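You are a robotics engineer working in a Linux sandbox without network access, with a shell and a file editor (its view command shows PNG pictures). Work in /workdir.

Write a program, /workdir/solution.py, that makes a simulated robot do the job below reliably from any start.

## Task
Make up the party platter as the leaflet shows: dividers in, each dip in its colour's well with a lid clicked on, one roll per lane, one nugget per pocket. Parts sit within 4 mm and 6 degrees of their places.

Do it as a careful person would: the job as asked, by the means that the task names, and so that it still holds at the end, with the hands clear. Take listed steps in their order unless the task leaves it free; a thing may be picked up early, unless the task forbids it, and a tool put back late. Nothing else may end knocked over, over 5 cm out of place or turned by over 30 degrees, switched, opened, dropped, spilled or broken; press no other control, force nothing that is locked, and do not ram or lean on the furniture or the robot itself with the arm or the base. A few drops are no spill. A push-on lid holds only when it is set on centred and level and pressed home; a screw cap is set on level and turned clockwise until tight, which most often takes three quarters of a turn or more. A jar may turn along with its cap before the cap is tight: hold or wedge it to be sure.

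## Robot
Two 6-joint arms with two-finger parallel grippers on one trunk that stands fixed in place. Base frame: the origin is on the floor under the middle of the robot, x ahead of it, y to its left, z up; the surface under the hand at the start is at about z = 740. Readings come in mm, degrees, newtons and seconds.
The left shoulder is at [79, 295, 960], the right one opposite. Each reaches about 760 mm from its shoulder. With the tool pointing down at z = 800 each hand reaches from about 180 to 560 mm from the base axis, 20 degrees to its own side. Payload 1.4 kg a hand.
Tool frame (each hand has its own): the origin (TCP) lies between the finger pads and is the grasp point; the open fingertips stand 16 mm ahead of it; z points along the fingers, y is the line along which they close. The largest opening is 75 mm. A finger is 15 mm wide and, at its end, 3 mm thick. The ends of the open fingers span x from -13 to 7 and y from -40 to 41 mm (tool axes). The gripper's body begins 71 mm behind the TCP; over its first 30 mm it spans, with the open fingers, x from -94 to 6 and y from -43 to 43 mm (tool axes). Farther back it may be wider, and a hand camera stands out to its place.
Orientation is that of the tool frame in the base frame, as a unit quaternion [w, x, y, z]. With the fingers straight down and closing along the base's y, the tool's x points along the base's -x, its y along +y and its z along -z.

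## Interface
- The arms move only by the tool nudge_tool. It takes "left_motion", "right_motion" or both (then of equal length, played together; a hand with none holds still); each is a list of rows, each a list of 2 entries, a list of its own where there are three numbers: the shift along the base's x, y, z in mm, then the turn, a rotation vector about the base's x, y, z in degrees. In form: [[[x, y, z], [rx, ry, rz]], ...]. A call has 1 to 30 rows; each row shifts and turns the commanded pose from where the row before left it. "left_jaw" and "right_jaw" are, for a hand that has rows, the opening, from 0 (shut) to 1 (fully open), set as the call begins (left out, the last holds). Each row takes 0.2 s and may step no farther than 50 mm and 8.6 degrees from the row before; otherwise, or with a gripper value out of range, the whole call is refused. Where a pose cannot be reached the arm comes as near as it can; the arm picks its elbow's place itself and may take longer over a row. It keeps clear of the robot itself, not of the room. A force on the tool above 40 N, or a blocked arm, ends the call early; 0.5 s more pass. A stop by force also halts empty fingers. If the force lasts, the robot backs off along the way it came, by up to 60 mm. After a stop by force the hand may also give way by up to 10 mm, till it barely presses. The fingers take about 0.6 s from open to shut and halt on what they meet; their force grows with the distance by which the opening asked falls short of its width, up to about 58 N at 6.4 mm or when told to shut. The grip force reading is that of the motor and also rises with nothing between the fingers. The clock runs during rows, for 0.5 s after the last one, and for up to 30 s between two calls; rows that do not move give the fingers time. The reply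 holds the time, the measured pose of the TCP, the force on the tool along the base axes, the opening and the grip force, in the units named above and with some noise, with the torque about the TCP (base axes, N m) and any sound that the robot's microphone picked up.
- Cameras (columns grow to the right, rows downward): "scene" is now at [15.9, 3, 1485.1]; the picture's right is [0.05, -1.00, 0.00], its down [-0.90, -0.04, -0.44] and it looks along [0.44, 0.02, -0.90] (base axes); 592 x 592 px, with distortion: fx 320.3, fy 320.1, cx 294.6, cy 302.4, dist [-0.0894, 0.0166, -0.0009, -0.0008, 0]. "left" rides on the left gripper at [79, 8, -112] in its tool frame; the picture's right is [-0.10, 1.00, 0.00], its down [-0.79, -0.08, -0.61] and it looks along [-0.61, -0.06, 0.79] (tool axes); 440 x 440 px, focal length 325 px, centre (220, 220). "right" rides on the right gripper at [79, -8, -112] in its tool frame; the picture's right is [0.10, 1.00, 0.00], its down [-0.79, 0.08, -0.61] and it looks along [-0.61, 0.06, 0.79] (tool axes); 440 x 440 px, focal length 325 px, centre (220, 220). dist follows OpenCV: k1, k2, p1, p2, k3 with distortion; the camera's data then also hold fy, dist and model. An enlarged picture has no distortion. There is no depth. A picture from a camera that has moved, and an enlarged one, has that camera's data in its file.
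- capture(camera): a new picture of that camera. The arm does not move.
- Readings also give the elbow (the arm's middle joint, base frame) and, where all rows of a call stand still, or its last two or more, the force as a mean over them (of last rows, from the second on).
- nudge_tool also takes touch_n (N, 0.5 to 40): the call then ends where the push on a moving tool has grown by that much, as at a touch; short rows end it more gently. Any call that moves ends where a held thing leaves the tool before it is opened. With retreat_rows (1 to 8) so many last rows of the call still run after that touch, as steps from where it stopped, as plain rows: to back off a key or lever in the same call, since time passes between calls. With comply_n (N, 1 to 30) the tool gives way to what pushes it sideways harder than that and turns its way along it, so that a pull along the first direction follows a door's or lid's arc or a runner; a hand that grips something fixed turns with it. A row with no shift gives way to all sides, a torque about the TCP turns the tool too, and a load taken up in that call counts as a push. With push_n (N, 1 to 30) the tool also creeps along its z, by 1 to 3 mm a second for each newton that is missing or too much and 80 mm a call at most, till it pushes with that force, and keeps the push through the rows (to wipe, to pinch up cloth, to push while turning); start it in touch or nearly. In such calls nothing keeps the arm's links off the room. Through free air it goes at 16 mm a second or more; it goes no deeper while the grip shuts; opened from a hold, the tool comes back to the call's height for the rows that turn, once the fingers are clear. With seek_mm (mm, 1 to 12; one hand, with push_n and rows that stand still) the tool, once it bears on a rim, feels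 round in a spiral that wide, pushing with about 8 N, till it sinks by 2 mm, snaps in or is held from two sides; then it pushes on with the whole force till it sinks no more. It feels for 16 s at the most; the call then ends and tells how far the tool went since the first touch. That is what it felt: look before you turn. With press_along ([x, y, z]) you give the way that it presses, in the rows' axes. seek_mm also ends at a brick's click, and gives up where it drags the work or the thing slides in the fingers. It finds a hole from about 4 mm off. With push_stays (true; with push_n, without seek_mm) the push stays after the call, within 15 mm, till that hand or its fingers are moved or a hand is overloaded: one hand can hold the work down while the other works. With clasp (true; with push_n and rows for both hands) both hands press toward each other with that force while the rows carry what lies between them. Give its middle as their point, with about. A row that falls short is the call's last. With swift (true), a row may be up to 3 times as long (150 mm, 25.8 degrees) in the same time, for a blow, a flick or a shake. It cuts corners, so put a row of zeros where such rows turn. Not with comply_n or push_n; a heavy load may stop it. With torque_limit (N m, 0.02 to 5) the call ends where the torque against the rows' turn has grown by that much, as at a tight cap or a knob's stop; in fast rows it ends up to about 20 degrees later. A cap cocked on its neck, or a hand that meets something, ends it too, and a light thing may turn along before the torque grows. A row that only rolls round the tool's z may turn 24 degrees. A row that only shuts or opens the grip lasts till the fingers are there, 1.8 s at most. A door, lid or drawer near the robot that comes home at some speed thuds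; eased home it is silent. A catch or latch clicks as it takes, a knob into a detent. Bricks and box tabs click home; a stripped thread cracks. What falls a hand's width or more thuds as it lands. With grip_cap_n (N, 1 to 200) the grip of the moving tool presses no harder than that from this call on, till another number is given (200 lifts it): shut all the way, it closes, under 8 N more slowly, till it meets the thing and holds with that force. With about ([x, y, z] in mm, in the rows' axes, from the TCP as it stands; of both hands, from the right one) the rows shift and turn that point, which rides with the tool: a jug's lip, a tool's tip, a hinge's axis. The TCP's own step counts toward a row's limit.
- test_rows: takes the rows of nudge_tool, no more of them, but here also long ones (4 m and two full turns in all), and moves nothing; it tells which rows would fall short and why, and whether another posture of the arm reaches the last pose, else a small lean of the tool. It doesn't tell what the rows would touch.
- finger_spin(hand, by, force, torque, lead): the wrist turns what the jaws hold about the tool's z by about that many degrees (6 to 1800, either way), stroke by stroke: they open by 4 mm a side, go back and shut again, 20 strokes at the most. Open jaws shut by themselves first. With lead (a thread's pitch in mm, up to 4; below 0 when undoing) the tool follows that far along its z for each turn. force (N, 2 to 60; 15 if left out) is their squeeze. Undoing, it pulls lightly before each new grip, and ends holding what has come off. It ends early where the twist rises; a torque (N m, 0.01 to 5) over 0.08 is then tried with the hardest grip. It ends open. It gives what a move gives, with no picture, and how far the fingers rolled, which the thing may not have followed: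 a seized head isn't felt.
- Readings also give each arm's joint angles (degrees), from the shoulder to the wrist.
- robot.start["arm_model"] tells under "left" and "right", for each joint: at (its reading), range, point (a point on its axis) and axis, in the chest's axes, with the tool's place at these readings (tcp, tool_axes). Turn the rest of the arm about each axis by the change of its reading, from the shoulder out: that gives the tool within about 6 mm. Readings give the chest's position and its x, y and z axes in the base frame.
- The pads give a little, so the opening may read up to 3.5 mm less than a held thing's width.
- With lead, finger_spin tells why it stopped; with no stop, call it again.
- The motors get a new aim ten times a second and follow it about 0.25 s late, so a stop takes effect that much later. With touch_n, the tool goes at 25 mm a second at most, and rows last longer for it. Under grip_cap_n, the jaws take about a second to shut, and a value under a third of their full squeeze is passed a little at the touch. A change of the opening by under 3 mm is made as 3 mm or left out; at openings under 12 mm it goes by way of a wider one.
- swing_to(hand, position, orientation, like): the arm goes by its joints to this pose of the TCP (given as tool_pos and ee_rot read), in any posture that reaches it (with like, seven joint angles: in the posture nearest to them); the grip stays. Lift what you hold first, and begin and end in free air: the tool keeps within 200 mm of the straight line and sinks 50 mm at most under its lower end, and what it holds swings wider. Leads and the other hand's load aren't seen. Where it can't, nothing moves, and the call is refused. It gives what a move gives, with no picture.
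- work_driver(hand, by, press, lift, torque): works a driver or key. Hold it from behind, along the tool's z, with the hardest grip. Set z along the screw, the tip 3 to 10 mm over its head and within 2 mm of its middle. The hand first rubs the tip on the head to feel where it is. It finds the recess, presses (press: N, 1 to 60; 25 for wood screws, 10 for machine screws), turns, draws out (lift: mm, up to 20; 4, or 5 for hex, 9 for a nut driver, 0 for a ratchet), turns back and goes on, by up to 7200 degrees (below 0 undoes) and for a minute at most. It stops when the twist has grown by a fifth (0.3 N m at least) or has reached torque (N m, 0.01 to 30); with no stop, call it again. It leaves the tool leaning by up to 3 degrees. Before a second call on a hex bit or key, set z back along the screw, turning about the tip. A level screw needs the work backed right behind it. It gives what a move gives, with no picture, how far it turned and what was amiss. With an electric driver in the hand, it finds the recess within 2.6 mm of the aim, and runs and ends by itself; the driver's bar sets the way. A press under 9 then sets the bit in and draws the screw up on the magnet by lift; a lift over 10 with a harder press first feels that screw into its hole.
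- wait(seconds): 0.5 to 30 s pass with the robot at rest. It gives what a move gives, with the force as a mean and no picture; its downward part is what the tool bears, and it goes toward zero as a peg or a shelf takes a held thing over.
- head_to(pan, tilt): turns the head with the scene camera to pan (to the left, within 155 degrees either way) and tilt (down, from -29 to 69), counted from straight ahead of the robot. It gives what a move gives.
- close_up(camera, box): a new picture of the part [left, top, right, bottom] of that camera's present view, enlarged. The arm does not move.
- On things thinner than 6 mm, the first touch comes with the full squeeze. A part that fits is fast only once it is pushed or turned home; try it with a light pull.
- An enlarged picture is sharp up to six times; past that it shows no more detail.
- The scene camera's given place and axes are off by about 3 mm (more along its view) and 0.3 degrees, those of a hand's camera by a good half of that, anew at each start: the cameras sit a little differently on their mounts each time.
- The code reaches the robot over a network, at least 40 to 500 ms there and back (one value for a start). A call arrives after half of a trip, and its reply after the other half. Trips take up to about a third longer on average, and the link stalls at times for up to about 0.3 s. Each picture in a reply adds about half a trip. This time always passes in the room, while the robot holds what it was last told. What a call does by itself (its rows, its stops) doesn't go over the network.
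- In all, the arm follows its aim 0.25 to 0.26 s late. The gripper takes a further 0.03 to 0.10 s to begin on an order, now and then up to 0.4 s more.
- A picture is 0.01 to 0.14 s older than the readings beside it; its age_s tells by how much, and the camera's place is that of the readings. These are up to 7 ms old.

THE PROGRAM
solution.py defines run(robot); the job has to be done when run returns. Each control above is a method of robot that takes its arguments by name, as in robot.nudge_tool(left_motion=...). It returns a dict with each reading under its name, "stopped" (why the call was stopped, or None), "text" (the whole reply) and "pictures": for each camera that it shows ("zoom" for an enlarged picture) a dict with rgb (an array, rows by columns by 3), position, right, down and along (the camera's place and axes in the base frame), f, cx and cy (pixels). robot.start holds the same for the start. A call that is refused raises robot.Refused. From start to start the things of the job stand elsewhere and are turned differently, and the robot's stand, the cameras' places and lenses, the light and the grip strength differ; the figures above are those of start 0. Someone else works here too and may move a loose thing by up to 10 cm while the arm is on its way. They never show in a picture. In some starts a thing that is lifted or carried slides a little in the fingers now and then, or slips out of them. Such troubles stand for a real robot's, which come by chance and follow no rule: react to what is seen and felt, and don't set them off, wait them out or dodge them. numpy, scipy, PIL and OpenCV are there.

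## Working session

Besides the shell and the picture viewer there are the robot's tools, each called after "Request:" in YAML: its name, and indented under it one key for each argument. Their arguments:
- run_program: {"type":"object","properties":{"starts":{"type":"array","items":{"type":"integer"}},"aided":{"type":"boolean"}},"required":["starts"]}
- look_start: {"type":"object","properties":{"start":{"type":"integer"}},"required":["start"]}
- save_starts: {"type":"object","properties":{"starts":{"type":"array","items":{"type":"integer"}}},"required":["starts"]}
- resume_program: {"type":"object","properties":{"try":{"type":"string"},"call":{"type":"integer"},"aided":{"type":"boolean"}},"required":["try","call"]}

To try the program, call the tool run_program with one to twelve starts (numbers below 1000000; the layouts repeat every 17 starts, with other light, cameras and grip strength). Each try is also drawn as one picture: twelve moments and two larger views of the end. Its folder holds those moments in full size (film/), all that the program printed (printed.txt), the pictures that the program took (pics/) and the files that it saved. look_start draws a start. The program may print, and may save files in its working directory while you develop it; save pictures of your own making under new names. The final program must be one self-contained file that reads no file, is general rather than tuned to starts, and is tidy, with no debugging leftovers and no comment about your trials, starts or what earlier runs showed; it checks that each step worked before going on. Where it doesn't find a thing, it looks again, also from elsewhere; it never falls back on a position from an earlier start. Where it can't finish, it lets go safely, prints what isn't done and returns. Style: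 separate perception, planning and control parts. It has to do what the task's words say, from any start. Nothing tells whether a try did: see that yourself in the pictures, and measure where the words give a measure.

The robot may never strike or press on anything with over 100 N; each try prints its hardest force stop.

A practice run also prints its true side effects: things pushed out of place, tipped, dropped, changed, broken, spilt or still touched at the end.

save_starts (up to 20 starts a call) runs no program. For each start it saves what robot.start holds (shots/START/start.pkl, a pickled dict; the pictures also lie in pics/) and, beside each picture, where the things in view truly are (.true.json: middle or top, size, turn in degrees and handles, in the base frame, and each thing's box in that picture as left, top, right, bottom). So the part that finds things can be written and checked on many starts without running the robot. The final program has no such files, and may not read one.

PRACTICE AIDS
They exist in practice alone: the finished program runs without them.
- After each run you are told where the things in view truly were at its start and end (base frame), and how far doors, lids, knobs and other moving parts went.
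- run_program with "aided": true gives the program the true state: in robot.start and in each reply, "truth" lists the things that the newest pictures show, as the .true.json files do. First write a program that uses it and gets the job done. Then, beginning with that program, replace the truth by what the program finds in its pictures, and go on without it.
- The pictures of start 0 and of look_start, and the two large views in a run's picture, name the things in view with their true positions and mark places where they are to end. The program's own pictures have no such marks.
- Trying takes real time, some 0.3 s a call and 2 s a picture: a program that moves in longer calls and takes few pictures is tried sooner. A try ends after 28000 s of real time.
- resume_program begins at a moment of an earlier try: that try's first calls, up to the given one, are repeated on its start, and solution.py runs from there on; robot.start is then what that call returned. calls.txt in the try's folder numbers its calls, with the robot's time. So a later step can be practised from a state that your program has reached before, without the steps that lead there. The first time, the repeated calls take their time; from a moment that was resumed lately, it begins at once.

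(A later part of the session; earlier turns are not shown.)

```bash
cd /workdir; cat src/85_handling.py src/90_job.py
```

```text
# ======================================================================================
# Control: taking, putting and pressing
# ======================================================================================

PARKED = np.array([-38.0, -8, 97, 72, 90, 0])


@dataclass
class Load:
    """A part in a hand."""
    move: Move
    taken: np.ndarray          # the part in the tool's frame, as it was gripped
    held: np.ndarray           # the same, as last seen
    origin: np.ndarray         # where it was taken from
    gap: float
    goal: np.ndarray           # in the frame of the platter, if it lies on that
    attempts: int = 0


class Hands:
    """Carries out single moves, one arm at a time, and checks each against the cameras and the readings."""
    SETTLE = 6                 # rows that it takes a hand to stand quite still
    GROPING = np.array([(0, 0, 0), (1.5, 0, 0), (0, 1.2, 0), (0, -1.2, 0), (-1.5, 0, 0), (0, 0, 0), (3, 0, 0), (-3, 0, 0)])

    def __init__(self, arms, table, cameras):
        self.arms, self.table, self.cameras = arms, table, cameras
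        self.load = None

    def other(self, arm):
        return next(other for other in self.arms.values() if other is not arm)

    # ---- through free air

    def outline(self, arm, gap):
        """Points of a hand and of what it holds, in the tool's frame."""
        points = hand_points(gap, gap)
        if self.load and self.load.move.hand == arm.hand:
            half = self.load.move.part.kind.half
            points = np.vstack([points, apply(self.load.held, surface(-half, half, 20))])
        return points

    def rise(self, arm):
        """Lifts a hand clear of the table; an arm that is nearly straight also draws it in."""
        for _ in range(4):
            tool = arm.pose
            lowest = apply(tool, self.outline(arm, arm.gap))[:, 2].min()
            if lowest > CARRY_HEIGHT - 12:
                return
            inward = unit((shoulder(arm.hand) - tool[:3, 3]) * [1, 1, 0])
            lines = [arm.line_to(shifted(hovering(tool, lowest), inward * pull)) for pull in (0, 15, 40)]
            arm.follow(next((line for line in lines if line[:, 2].min() > min(JOINT_LOW[2], arm.joints[2] - 1)), lines[-1]), 7)
        raise Setback(f"the {arm.hand} hand does not come free")

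    def go(self, arm, q, gap=None):
        if np.isnan(q).any():
            raise Setback(f"the {arm.hand} arm does not reach")
        self.rise(arm)
        room = Room(self.table, without=self.load.move.part if self.load else None)
        widest = max(arm.gap, gap or 0)
        for stops in ([q], [PARKED * [0.3, 1, 1, 1, 1, 1], q]):
            legs = [route(arm.model, room, start, end, self.outline(arm, widest), widest)
                    for start, end in zip([arm.joints, *stops], stops)]
            if all(leg is not None for leg in legs):
                return arm.follow(np.vstack(legs), 25 if self.load else 35, gap, self.SETTLE)
        raise Setback(f"the {arm.hand} arm finds no free way")

    def park(self, arm):
        if abs(arm.joints - PARKED).max() > 4:
            self.go(arm, PARKED)

    def travel(self, arm, tool, gap=None):
        self.park(self.other(arm))
        self.go(arm, arm.model.joints(tool), gap)

    def look_at(self, arm, target, yaw, tilt=0.0, distance=280.0):
        """A view of a point from the hand's camera, if the arm finds a pose for it."""
        tool = lookout(arm.model, Room(self.table), target, yaw, tilt, distance)
        if tool is not None:
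            self.travel(arm, tool, FULL_GAP)
            return self.cameras.capture(arm.hand)

    def watch(self, arm, target):
        """Puts a hand where it sees a point from its own side and leaves room for the other hand there."""
        room, side = Room(self.table), SIDE[arm.hand]
        room.fence(target[1] - side * 100, side)
        tool = lookout(arm.model, room, target + UP * 30, 90 * side, 10, 380)
        self.go(arm, PARKED if tool is None else arm.model.joints(tool), 0)

    # ---- the fingers

    def tip_room(self, tool, narrowest, widest):
        """How far the fingertips stay above the ground between two openings."""
        tips = apply(tool, np.vstack([finger_points(gap, gap + 2) for gap in np.arange(narrowest, max(widest, narrowest) + 1, 2)]))
        return (tips[:, 2] - self.table.ground(tips)).min()

    def clear_tips(self, arm, narrowest, widest, headroom=0.8):
        """Lifts a hand a little if its fingertips would scrape the ground."""
        for _ in range(2):
            lack = headroom - self.tip_room(arm.pose, narrowest, widest)
            if lack > 0:
                arm.glide(shifted(arm.pose, UP * min(lack + 0.7, 3)), 3)

    def let_go(self, arm, gap):
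        """Opens the fingers; where something holds them back, it eases off and tries a little higher."""
        self.clear_tips(arm, arm.gap, gap, 1.8 if self.load.move.part.kind.give else 0.8)
        arm.set_gap(gap)
        if arm.gap < gap - 3:
            arm.set_gap(arm.gap - 1)
            arm.glide(shifted(arm.pose, UP * 4), 3)
            arm.set_gap(gap)
        self.load = None

    # ---- taking

    def approach(self, move, leniency):
        """Brings the hand over a part and looks at it and its neighbours; tells whether it lies as thought."""
        arm, part, before = self.arms[move.hand], move.part, move.part.pose
        above = hovering(part.pose @ move.grip, part.corners[:, 2].min())
        self.travel(arm, above, move.pick_gap)
        view = self.cameras.capture(arm.hand)
        if view.clear(view.project(part.corners)).mean() < 0.4:
            view = self.look_at(arm, part.centre, 0, -30) or view
            self.travel(arm, above, move.pick_gap)
        if self.table.on_platter(part.pose, 40):
            self.table.sight(view)
        fit = self.table.locate(part, [view], 9)
        if not convincing(part.kind, fit, leniency):
            self.table.forget([part])
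            self.table.false_leads.append(part.centre)
            raise Setback(f"the {part.kind.name} is not where it was")
        part.pose = fit.pose
        self.check_neighbours(part, view)
        if part.pose[:3, 0] @ before[:3, 0] < 0:
            move.turn_round()
            before = before @ frame(R=rz(180))
        return norm(difference(part.pose, before)[3:]) < 25

    def check_neighbours(self, part, view):
        near = [other for other in self.table.around(part, 110) if view.sighted or not self.table.on_platter(other.pose)]
        doubtful = self.table.review([view], near)
        if doubtful and self.table.review([self.cameras.close_up(part.centre + block([130, 130, 0]))], doubtful):
            raise Setback(f"something near the {part.kind.name} has been moved")

    def grip(self, arm, move):
        """Shuts the fingers on a part.

        They stop at the first touch of a soft one, and begin anew if that holds it too lightly for its overhang.
        One that lies askew gives way: they must not creep on and crush it.
        """
        kind = move.part.kind
        needed = np.interp(abs(move.grip[0, 3]), (5, 12), (1.1, 2.7)) if kind.give else 0
        for again in range(6):
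            if again:
                arm.set_gap(move.pick_gap)
            arm.shut(kind.grip_force)
            if not (arm.grips and move.width - 8 < arm.gap < move.width + 3):
                raise Setback(f"the fingers missed the {kind.name}")
            if arm.squeeze >= needed:
                break
        if kind.give and arm.gap < move.width - kind.give and arm.squeeze < 1.2 * kind.grip_force:
            arm.set_gap(arm.gap - 0.3)

    def take(self, move):
        arm, part, kind = self.arms[move.hand], move.part, move.part.kind
        tool, tips = part.pose @ move.grip, [[0, 0, FINGER_TIP]]
        above = hovering(tool, part.corners[:, 2].min())
        arm.trim_gap(move.pick_gap)
        entry = part.corners[:, 2].max() - apply(tool, tips)[0, 2]
        if not arm.come_down(tool, way_out(tool), entry, tips, min((move.pick_gap - move.width) / 2 - 1, 2)):
            raise Setback(f"the fingers do not get down beside the {kind.name}")
        leaning = abs(tool[2, 1]) > 0.3      # then the lower finger leaves the ground as it shuts
        self.clear_tips(arm, move.width - kind.give, move.width if leaning else move.pick_gap)
        try:
            self.grip(arm, move)
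        except Setback:
            arm.set_gap(move.pick_gap)
            raise
        planned = inverse(move.grip)
        held = changed(planned, difference(inverse(arm.pose) @ part.pose, planned) * [1, 0, 1, 0, 1, 0])
        goal = inverse(self.table.platter) @ move.goal if self.table.on_platter(move.goal) else None
        self.load = Load(move, held, held, arm.pose @ held, arm.gap, goal)
        arm.back_off(shifted(arm.pose, (above - tool)[:3, 3]))

    def rake(self, move):
        """Draws a part along the table with the backs of the shut fingers."""
        arm, part = self.arms[move.hand], move.part
        tool, pull = part.pose @ move.grip, (move.goal - part.pose)[:3, 3] * [1, 1, 0]
        if not arm.come_down(tool, way_out(tool), 15, [[0, 0, FINGER_TIP]], 1.5):
            raise Setback(f"the fingers do not get down behind the {part.kind.name}")
        arm.glide(shifted(tool, pull - UP * move.dip), 4)
        part.pose = shifted(part.pose, pull - 4 * unit(pull))
        arm.back_off(hovering(arm.pose, part.corners[:, 2].min()))

    def weigh_up_load(self, views):
        """Measures how the load lies in the hand; tells whether it is still there."""
        load, part, arm = self.load, self.load.move.part, self.arms[self.load.move.hand]
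        tool = views[0].pose @ inverse(arm.model.mount)
        part.pose, kind = tool @ load.held, part.kind
        axes = np.kron(np.eye(2), tool[:3, :3])
        shape = squashed(kind, load.held[1, :3], load.move.width - arm.gap - PAD_GIVE) if kind.give else kind
        masks, doubt = [(view, self.table.hiding(view, part)) for view in views], axes @ IN_HAND[kind] @ axes.T
        fit = fit_part(shape, masks, tool @ load.taken, doubt, part.pose, 7)
        slid = fit_part(shape, masks, fit.pose, 4 * doubt, reach=10)
        if slid.matched > 1.2 * fit.matched and convincing(kind, slid, 0.3):
            fit, load.taken = slid, inverse(tool) @ slid.pose
        seen = convincing(kind, fit, 0.3)
        if seen:
            part.pose = fit.pose
        load.held = inverse(arm.pose) @ part.pose
        return arm.grips and abs(arm.gap - load.gap) < 12 and (seen or arm.squeeze > 0.45)

    def check_load(self):
        """Forgets a load that is no longer in the hand."""
        if self.load:
            arm = self.arms[self.load.move.hand]
            arm.call([arm.STILL] * 10)
            if not self.weigh_up_load([self.cameras.capture(arm.hand)]):
                self.table.forget([self.load.move.part])
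                self.load = None

    # ---- putting

    def views_of(self, part, arm, on_platter):
        """A hand's view of a part. It sees too little of a divider: the other cameras add to that."""
        own = self.cameras.capture(arm.hand)
        if not on_platter:
            return [own]
        further = [self.cameras.capture(self.other(arm).hand), self.cameras.platter()] if part.kind is DIVIDER else []
        seen = self.table.sight_all([own, *further])
        if not seen and not self.table.sight(self.cameras.platter()):
            raise Setback("the platter is not where it was")
        return [own] + [view for view in seen if view is not own]

    def lower(self, goal):
        """Brings the load down to a pose; tells whether it got there."""
        kind, arm = self.load.move.part.kind, self.arms[self.load.move.hand]
        tool = goal @ inverse(self.load.held)
        if kind.give:
            tool = shifted(tool, UP * np.clip(2.8 - self.tip_room(tool, arm.gap, arm.gap + 10), 0, 3))
        ends = apply(self.load.held, [(x * kind.half[0] * (not kind.round), 0, 0) for x in (-1, 1)])
        arm.come_down(tool, way_out(tool), kind.entry, ends, 0.9 if kind is DIVIDER else 1.3)
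        if kind is DIVIDER and arm.JAMMED < arm.above(tool) < RING_TOP - FLOOR + 3:
            arm.feel_in()
        self.table.calibration.loosen_platter(0.25, 0.06)
        return arm.above(tool) < arm.JAMMED + 3 * kind.food

    def put(self, goal):
        """Sets the load down at a pose and draws the hand back."""
        load, part, arm = self.load, self.load.move.part, self.arms[self.load.move.hand]
        relative, on_platter = inverse(self.table.platter) @ goal, self.table.on_platter(goal)
        tool = goal @ inverse(load.held)
        lift = (hovering(tool, goal[2, 3] - part.kind.half[2]) - tool)[:3, 3]
        if part.kind is DIVIDER and on_platter:
            self.watch(self.other(arm), goal[:3, 3])
        else:
            self.park(self.other(arm))
        self.go(arm, arm.model.joints(shifted(tool, lift)))
        arm.heard = ""
        for aside in np.zeros((3, 3)) if part.kind.food else self.GROPING @ rz(heading(tool)).T:
            part.pose = arm.pose @ load.held
            if not self.weigh_up_load(self.views_of(part, arm, on_platter)):
                raise Setback(f"the {part.kind.name} slipped out")
            goal = self.table.platter @ relative if on_platter else goal
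            if self.lower(shifted(goal, aside)):
                break
            arm.back_off(shifted(goal @ inverse(load.held), lift), self.SETTLE)
        else:
            raise Setback(f"the {part.kind.name} does not go in")
        part.pose = arm.pose @ load.held
        self.let_go(arm, max(load.move.release_gap, arm.gap + 6))
        arm.back_off(shifted(arm.pose, lift), self.SETTLE)

    def check_put(self, move):
        """Sees where a part has come to rest."""
        arm, part, table = self.arms[move.hand], move.part, self.table
        views = self.views_of(part, arm, table.on_platter(part.pose))
        fit = table.locate(part, views, likely=table.resting(CUP, part.pose)[0] if part.kind is CUP else None)
        if not convincing(part.kind, fit, 0.2):
            raise Setback(f"the {part.kind.name} is not where it was put")
        part.pose = fit.pose
        self.check_neighbours(part, views[0])

    def press(self, lid, hand, tool):
        """Presses a lid home with shut fingertips; tells whether it clicked."""
        arm, above = self.arms[hand], hovering(tool, lid.centre[2])
        self.travel(arm, above, 0)
        arm.heard = ""
        arm.come_down(shifted(tool, UP), UP, 2, [[0, 0, FINGER_TIP]], 2)
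        for force in (12, 22, 30):
            if not arm.clicked:
                arm.push_down(force)
        arm.back_off(above)
        self.table.calibration.loosen_platter(0.25, 0.06)
        return arm.clicked

    def leave(self):
        """Sets down whatever is still held, back where it came from, and takes both hands away."""
        if self.load:
            with suppress(Setback):
                self.put(self.load.origin)
        if self.load:
            with suppress(Setback):
                self.set_down_here()
        for arm in self.arms.values():
            with suppress(Setback):
                self.park(arm)

    def set_down_here(self):
        arm = self.arms[self.load.move.hand]
        foot = apply(arm.pose, self.outline(arm, arm.gap))[:, 2].min()
        with suppress(Setback):
            arm.come_down(shifted(arm.pose, UP * (TABLE - foot)), UP, foot - TABLE, [[0, 0, 0]], np.inf)
        self.let_go(arm, self.load.move.pick_gap)


# ======================================================================================
# The job
# ======================================================================================

class Job:
    ALLOWED = np.array([4.0, 6.0])     # mm and degrees off a place
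    TRIES_PER_PLACE = 6

    def __init__(self, robot):
        self.calibration = Calibration()
        self.table = Table(self.calibration)
        self.arms = {hand: Arm(robot, hand, self.calibration) for hand in SIDE}
        self.cameras = Cameras(robot, self.arms, self.table)
        self.hands = Hands(self.arms, self.table, self.cameras)
        self.steps_behind, self.setbacks, self.patience = set(), 0, 30

    # ---- looking

    def find_platter(self):
        """Gives a close view of the platter, after searching the whole table for it if need be."""
        view = self.cameras.platter()
        if self.table.sight(view):
            return view
        old = self.table.platter
        self.calibration.loosen_platter(10, 3, search_platter(self.cameras.overview()))
        self.table.carry_along(old)
        view = self.cameras.platter()
        if not self.table.sight(view):
            raise Setback("the platter is not to be seen")
        return view

    def survey(self):
        """Brings the knowledge of the table up to date, from the scene camera."""
        table = self.table
        for arm in self.arms.values():
            self.hands.park(arm)
        held = self.hands.load and self.hands.load.move.part
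        if held:
            held.pose = self.arms[self.hands.load.move.hand].pose @ self.hands.load.held
        views = [self.find_platter(), *self.cameras.sides()]
        table.forget(table.review(views, [part for part in table.parts if part is not held]))
        for kind in table.missing():
            table.search(kind, views)
        return views

    def search_closely(self, views):
        """Looks for missing parts with the hands' cameras, first where the scene camera sees least."""
        table = self.table
        spots = [(x, board[1, 3] + y) for x in (195, 640, 420) for y in (70, -70) for board in table.boards]
        for x, y in spots + [(x, table.platter[1, 3]) for x in (195, 400)]:
            left = y > table.platter[1, 3]
            if any(kind.food == left for kind in table.missing()) or table.missing() and x == 420:
                arm = self.arms["left" if left else "right"]
                view = self.hands.look_at(arm, np.array([x, y, TABLE + 15]), 0, -30 if x < 300 else 0)
                views += [view] * bool(view)
                for kind in table.missing():
                    table.search(kind, views[-1:])
        if CUP in table.missing():
            table.search_fallen(views)
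        for kind in table.missing():
            table.search(kind, views, leniency=0.3)

    def calibrate(self, arm):
        """Learns an arm's errors from views of the platter; they count only if it stayed in place."""
        for _ in range(3):
            before = copy.deepcopy(vars(self.calibration))
            centre = self.table.platter[:3, 3] + UP * 10
            bearing = np.arctan2(*(centre - shoulder(arm.hand))[1::-1]) / DEG
            views = (self.hands.look_at(arm, centre, bearing + yaw * SIDE[arm.hand], tilt, distance)
                     for yaw, tilt, distance in ((0, 0, 300), (55, 10, 250), (-50, 0, 300), (-10, -20, 300)))
            sights = sum(bool(view) and self.table.sight(view) for view in views)
            self.hands.park(arm)
            if self.table.sight(self.cameras.platter()) and sights >= 3:
                return
            vars(self.calibration).update(before)
            self.survey()
        raise Setback(f"the {arm.hand} camera does not find the platter")

    def get_ready(self):
        table = self.table
        for arm in self.arms.values():
            arm.follow(np.linspace(arm.joints, PARKED, 12)[1:], 35, FULL_GAP)
        overview = self.cameras.overview()
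        self.calibration.loosen_platter(10, 3, search_platter(overview))
        table.read_ring_colours(self.find_platter())
        table.boards, table.leaflet = search_furniture(overview, table.platter)
        for arm in self.arms.values():
            self.calibrate(arm)
        table.boards, table.leaflet = search_furniture(self.cameras.overview(), table.platter)
        table.boards = [BOARD_PATTERN.refine(view, board) for view, board in zip(self.cameras.sides(), table.boards)]
        self.search_closely(self.survey())
        table.clips = [table.resting(DIVIDER, divider.pose)[0] for divider in table.parts_of(DIVIDER)]

    # ---- doing

    def in_place(self, place, leniency=1.0):
        """Whether a place holds its part: with a good margin at no leniency, just within the allowance at full."""
        part = self.table.occupant(place)
        limits = place.kind.near_enough + leniency * np.maximum(self.ALLOWED - place.kind.near_enough, 0)
        return bool(part) and self.table.suits(part, place) and all(self.table.miss(part, place) < limits)

    def seated(self, place):
        """Less margin will do after some tries, and once the job has gone on to a later step."""
        leniency = max(ramp(place.tries, 2, 5), 0.7 * (place.kind in self.steps_behind))
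        return self.in_place(place, leniency) and not place.balked

    def done(self, place):
        return place.clicked if place.kind is LID else self.seated(place)

    def open_places(self, kind):
        places = self.table.places_of(kind)
        if kind is LID:
            places = [place for place, well in zip(places, self.table.places_of(CUP)) if self.in_place(well)]
        return [place for place in places if not self.done(place) and place.tries < self.TRIES_PER_PLACE]

    def advance(self, places):
        """Does one thing toward filling some places; tells whether there was any."""
        place, planner = places[0], Planner(self.table, self.setbacks)
        if place.kind is LID and self.seated(place):
            lid = self.table.occupant(place)
            place.clicked = self.hands.press(lid, *planner.press(lid))
            place.balked = not place.clicked
            return True
        move = planner.next_move([place for place in places if not self.seated(place)])
        if not move:
            return False
        if self.hands.approach(move, 0.2 + 0.2 * ramp(self.setbacks, 2, 6)) and Planner(self.table).still_possible(move):
            self.carry_out(move)
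        else:
            self.setbacks += 0.5
        return True

    def carry_out(self, move):
        if not move.width:
            self.hands.rake(move)
            self.search_closely(self.survey())
        elif move.place and self.seated(move.place) and not move.part.kind.food:
            move.place.tries += 1
        else:
            self.hands.take(move)
            if move.place:
                move.place.tries += 1
                move.place.balked = False
            self.deliver(move, move.goal)

    def deliver(self, move, goal):
        """Puts the load down; a lid may go home with that already."""
        self.hands.put(goal)
        if move.place and move.part.kind is LID:
            move.place.clicked = self.arms[move.hand].clicked
        self.hands.check_put(move)

    def recover(self, setback):
        print("Trying anew:", setback)
        self.setbacks += 1
        self.hands.check_load()
        views = self.survey()
        if self.hands.load:
            self.unload(self.hands.load)
        else:
            self.search_closely(views)

    def unload(self, load):
        """Takes a load on to its place if it can still get there, or else back, or else to any free spot."""
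        move, planner = load.move, Planner(self.table)
        goal = move.goal if load.goal is None else self.table.platter @ load.goal
        load.attempts += 1
        if load.attempts > 2 or not planner.still_reachable(move, goal):
            refuge = planner.refuge(move, load.held) if load.attempts > 3 else None
            goal = load.origin if refuge is None else refuge
        self.deliver(move, goal)

    def do_step(self, kind):
        """Works on the places of one kind until all are filled, or it runs out of tries or of moves."""
        self.setbacks, setback, idle = 0, None, 0
        for _ in range(6 * kind.count + 8):
            try:
                if setback:
                    self.recover(setback)
                elif not self.open_places(kind):
                    self.survey()
                places, setback = self.open_places(kind), None
                if not places or idle == 3:
                    return
                if not self.advance(places):
                    idle += 1
                    raise Setback(f"no {kind.name} is found that can be put in")
            except Setback as error:
                setback, self.patience = error, self.patience - 1
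                if not self.patience:
                    raise

    def work(self):
        for tries_left in (2, 1, 0):
            try:
                self.get_ready()
                break
            except Setback:
                if not tries_left:
                    raise
        for _ in range(3):
            for kind, _ in LEAFLET_STEPS:
                if self.open_places(kind):
                    self.do_step(kind)
                self.steps_behind.add(kind)

    def report(self):
        undone = [place for place in self.table.places
                  if not (self.done(place) or place.kind is not LID and self.in_place(place))]
        for place in undone:
            print(f"Not done: {place.kind.name} {self.table.places_of(place.kind).index(place) + 1}")
        if not undone:
            print("The platter is made up.")


def run(robot):
    job = Job(robot)
    try:
        job.work()
    except Setback as setback:
        print("Giving up:", setback)
    finally:
        job.hands.leave()
        job.report()
```

```bash
cd /workdir; ls runs/065_start1024 runs/065_start1024/film; ls runs/065_start1024/pics | sort -n | sed -n '1,400p' | grep png | tr '\n' ' '; cat src/80_arm.py
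```

```text
runs/065_start1024:
calls.txt
film
film.png
pics
printed.txt
solution.py

runs/065_start1024/film:
00_0s.png
01_47s.png
02_95s.png
03_159s.png
04_261s.png
05_410s.png
06_571s.png
07_752s.png
08_933s.png
09_1154s.png
10_1425s.png
11_1708s.png
000_left.png 000_right.png 000_scene.png 004_scene.png 005_zoom.png 008_left.png 011_left.png 015_left.png 018_left.png 021_zoom.png 024_right.png 027_right.png 031_right.png 034_right.png 037_zoom.png 038_scene.png 039_zoom.png 040_zoom.png 041_zoom.png 042_zoom.png 043_zoom.png 046_left.png 050_right.png 068_right.png 069_left.png 070_zoom.png 082_right.png 083_left.png 084_zoom.png 098_right.png 099_left.png 100_zoom.png 105_right.png 122_right.png 123_left.png 124_zoom.png 138_right.png 139_left.png 140_zoom.png 146_zoom.png 147_zoom.png 148_zoom.png 151_right.png 166_right.png 177_right.png 179_right.png 192_right.png 204_right.png 207_right.png 220_right.png 231_right.png 234_zoom.png 235_zoom.png 236_zoom.png 238_right.png 249_right.png 259_right.png 281_right.png 293_right.png 302_right.png 323_right.png 334_right.png 344_right.png 363_zoom.png 364_zoom.png 365_zoom.png 367_left.png 381_left.png 391_left.png 394_left.png 406_left.png 417_left.png 419_left.png 431_left.png 442_left.png 445_left.png 460_left.png 462_zoom.png 463_zoom.png 464_zoom.png 466_left.png 468_left.png 470_left.png 472_left.png 474_left.png 478_right.png 481_left.png 484_right.png 487_right.png 503_zoom.png 504_zoom.png 505_zoom.png 507_left.png 518_left.png 529_left.png 531_left.png 534_left.png 548_left.png 558_left.png 560_left.png 575_left.png 585_left.png 587_zoom.png 588_zoom.png 589_zoom.png 591_left.png 604_left.png 616_left.png 620_right.png 632_right.png 643_right.png 646_left.png 659_left.png 671_left.png 673_left.png 685_left.png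 697_left.png 701_left.png 713_left.png 725_left.png 730_right.png 743_right.png 753_right.png 758_left.png 772_left.png 783_left.png 785_left.png 797_left.png 807_left.png 809_left.png 822_left.png 832_left.png 835_zoom.png 836_zoom.png 837_zoom.png # ======================================================================================
# Control: one arm
# ======================================================================================

class Setback(Exception):
    """A step did not go as planned; the job looks again and tries anew."""


class Arm:
    """Moves one arm to true poses, making up for its errors and for the friction in its joints."""
    STILL = [[0.0, 0.0, 0.0], [0.0, 0.0, 0.0]]
    FRICTION = np.array([0.1, 0.3, 0.1, 0.14, 0.15, 0.14])     # how far a joint's aim leads it while it turns
    CHANCE = np.array([0.3, 0.2, 0.55, 0.55, 0.3, 0.3])        # the share of a joint's miss that will not recur
    JAMMED = 4.0

    def __init__(self, robot, hand, calibration):
        self.robot, self.hand, self.calibration = robot, hand, calibration
        self.reply, self.lead, self.heard = robot.start, np.zeros(6), ""

    @property
    def model(self):
        return self.calibration.arm(self.hand)

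    @property
    def joints(self):
        """The joints' readings, refined by that of the tool's position, which is finer."""
        q = np.delete(self.reply[self.hand + "_joint angles"], 2)
        tool, *nudged = forward(self.hand, q + np.vstack([np.zeros(6), np.eye(6) / 10]))[:, :3, 3]
        J = (nudged - tool).T * 10
        return q + J.T @ np.linalg.solve(J @ J.T + 2 * np.eye(3), self.reply[self.hand + "_tool_pos"] - tool)

    @property
    def pose(self):
        return self.model.true_pose(self.joints)

    @property
    def gap(self):
        return float(self.reply[self.hand + "_finger_gap"])

    @property
    def grips(self):
        return self.gap > 1.2

    @property
    def squeeze(self):
        return float(self.reply[self.hand + "_finger_force"])

    @property
    def clicked(self):
        return "snap" in self.heard or "click" in self.heard

    def call(self, rows, **options):
        try:
            self.reply = self.robot.nudge_tool(**{self.hand + "_motion": rows}, **options)
        except self.robot.Refused as refusal:
            raise Setback(f"a move of the {self.hand} arm was refused: {refusal}") from refusal
        self.heard += str(self.reply.get("heard") or "")

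    def send(self, rows, gap=None, **options):
        if gap is not None:
            options[self.hand + "_jaw"] = float(np.clip(gap / FULL_GAP, 0, 1))
        for first in range(0, len(rows), 30):
            self.call(rows[first:first + 30], **options)
            if self.reply["stopped"] or "out of reach" in self.reply["text"]:
                self.lead = np.zeros(6)
                raise Setback(f"the {self.hand} arm was stopped: {self.reply['stopped'] or 'out of reach'}")

    def follow(self, path, speed, gap=None, rest=2):
        """Takes the arm through a list of joint angles, at most `speed` mm in a row, and lets it come to rest."""
        if np.isnan(path).any():
            raise Setback(f"the {self.hand} arm does not reach")
        q, lead = self.joints, self.lead
        aims = [q + lead]
        for target in path:
            lead = lead + ramp(abs(target - q), 0.03, 0.15) * (self.FRICTION * np.sign(target - q) - lead)
            aims += [q + lead] * (len(aims) == 1 and len(path) > 1) + [target + lead]
            q = target
        poses = [forward(self.hand, aims[0])]
        for a, b in zip(aims, aims[1:]):
            shift, turn = np.linalg.norm(difference(forward(self.hand, b), poses[-1]).reshape(2, 3), axis=1)
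            count = int(max(shift, turn * 3, turn * speed / 7, abs(b - a)[2] * 7) / speed) + 1
            poses += list(forward(self.hand, np.linspace(a, b, count + 1)[1:]))
        rows = [difference(b, a).reshape(2, 3).tolist() for a, b in zip(poses, poses[1:])]
        self.send(rows + [self.STILL] * rest, gap)
        self.lead = lead + self.CHANCE * np.clip(q - self.joints, -1.5, 1.5)

    def line_to(self, goal):
        """The joint angles along a straight line to a pose."""
        model, here = self.model, self.pose
        way = difference(goal, here)
        count = int(max(norm(way[:3]) / 6, norm(way[3:]) / 2)) + 1
        return np.array([model.joints(changed(here, way * k / count)) for k in range(1, count + 1)])

    def glide(self, goal, speed=7.0, rest=2):
        self.follow(self.line_to(goal), speed, rest=rest)

    def above(self, goal, way=UP):
        return float((self.pose - goal)[:3, 3] @ way)

    def back_off(self, goal, rest=2):
        """Rises to a pose, even if the command has sunk far beyond what the tool was pressing on."""
        for _ in range(5):
            self.glide(goal, rest=rest)
            if self.above(goal) > -8:
                return
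        raise Setback(f"the {self.hand} hand does not come free")

    def come_down(self, goal, way, entry, points, tolerance):
        """Comes down on a pose in stages, each of which makes up for the miss of the one before.

        It passes the height `entry` only once some points of the tool are in line within a tolerance,
        and it stops where the tool is held up. Tells whether it got there.
        """
        for height in (15, 9, 5.5, 3.5, 3, 2.5, 2.5, 2.5, 2.5):
            self.glide(shifted(goal, way * (entry + height)), 7 if height > 10 else 3)
            off = np.cross(apply(self.pose, points) - apply(goal, points), way)
            if height < 4 and np.linalg.norm(off, axis=1).max() < tolerance:
                break
        for height in np.linspace(entry, 0, int(entry / 7) + 3)[1:]:
            for _ in range(2):
                self.glide(shifted(goal, way * height), 3)
                if self.above(goal, way) < height + (self.JAMMED if height else 1.5):
                    break
            if self.above(goal, way) > height + self.JAMMED:
                return False
        return True

    def set_gap(self, gap):
        self.send([self.STILL] * 6, gap)

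    def trim_gap(self, gap):
        """Sets the opening closely; a small change goes by way of a narrower one."""
        if 0.7 < abs(self.gap - gap) < JAW_STEP + 0.5:
            self.set_gap(gap - 2.5 * JAW_STEP)
        if abs(self.gap - gap) > 0.7:
            self.set_gap(gap)

    def shut(self, force):
        self.send([self.STILL] * 9, 0, grip_cap_n=force)

    def push_down(self, force, **options):
        self.call([self.STILL] * 10, push_n=force, press_along=[0, 0, -1], **options)
        self.lead = np.zeros(6)

    def feel_in(self):
        """Feels round for the opening on whose rim the load stands."""
        self.push_down(9, seek_mm=3.5)
```

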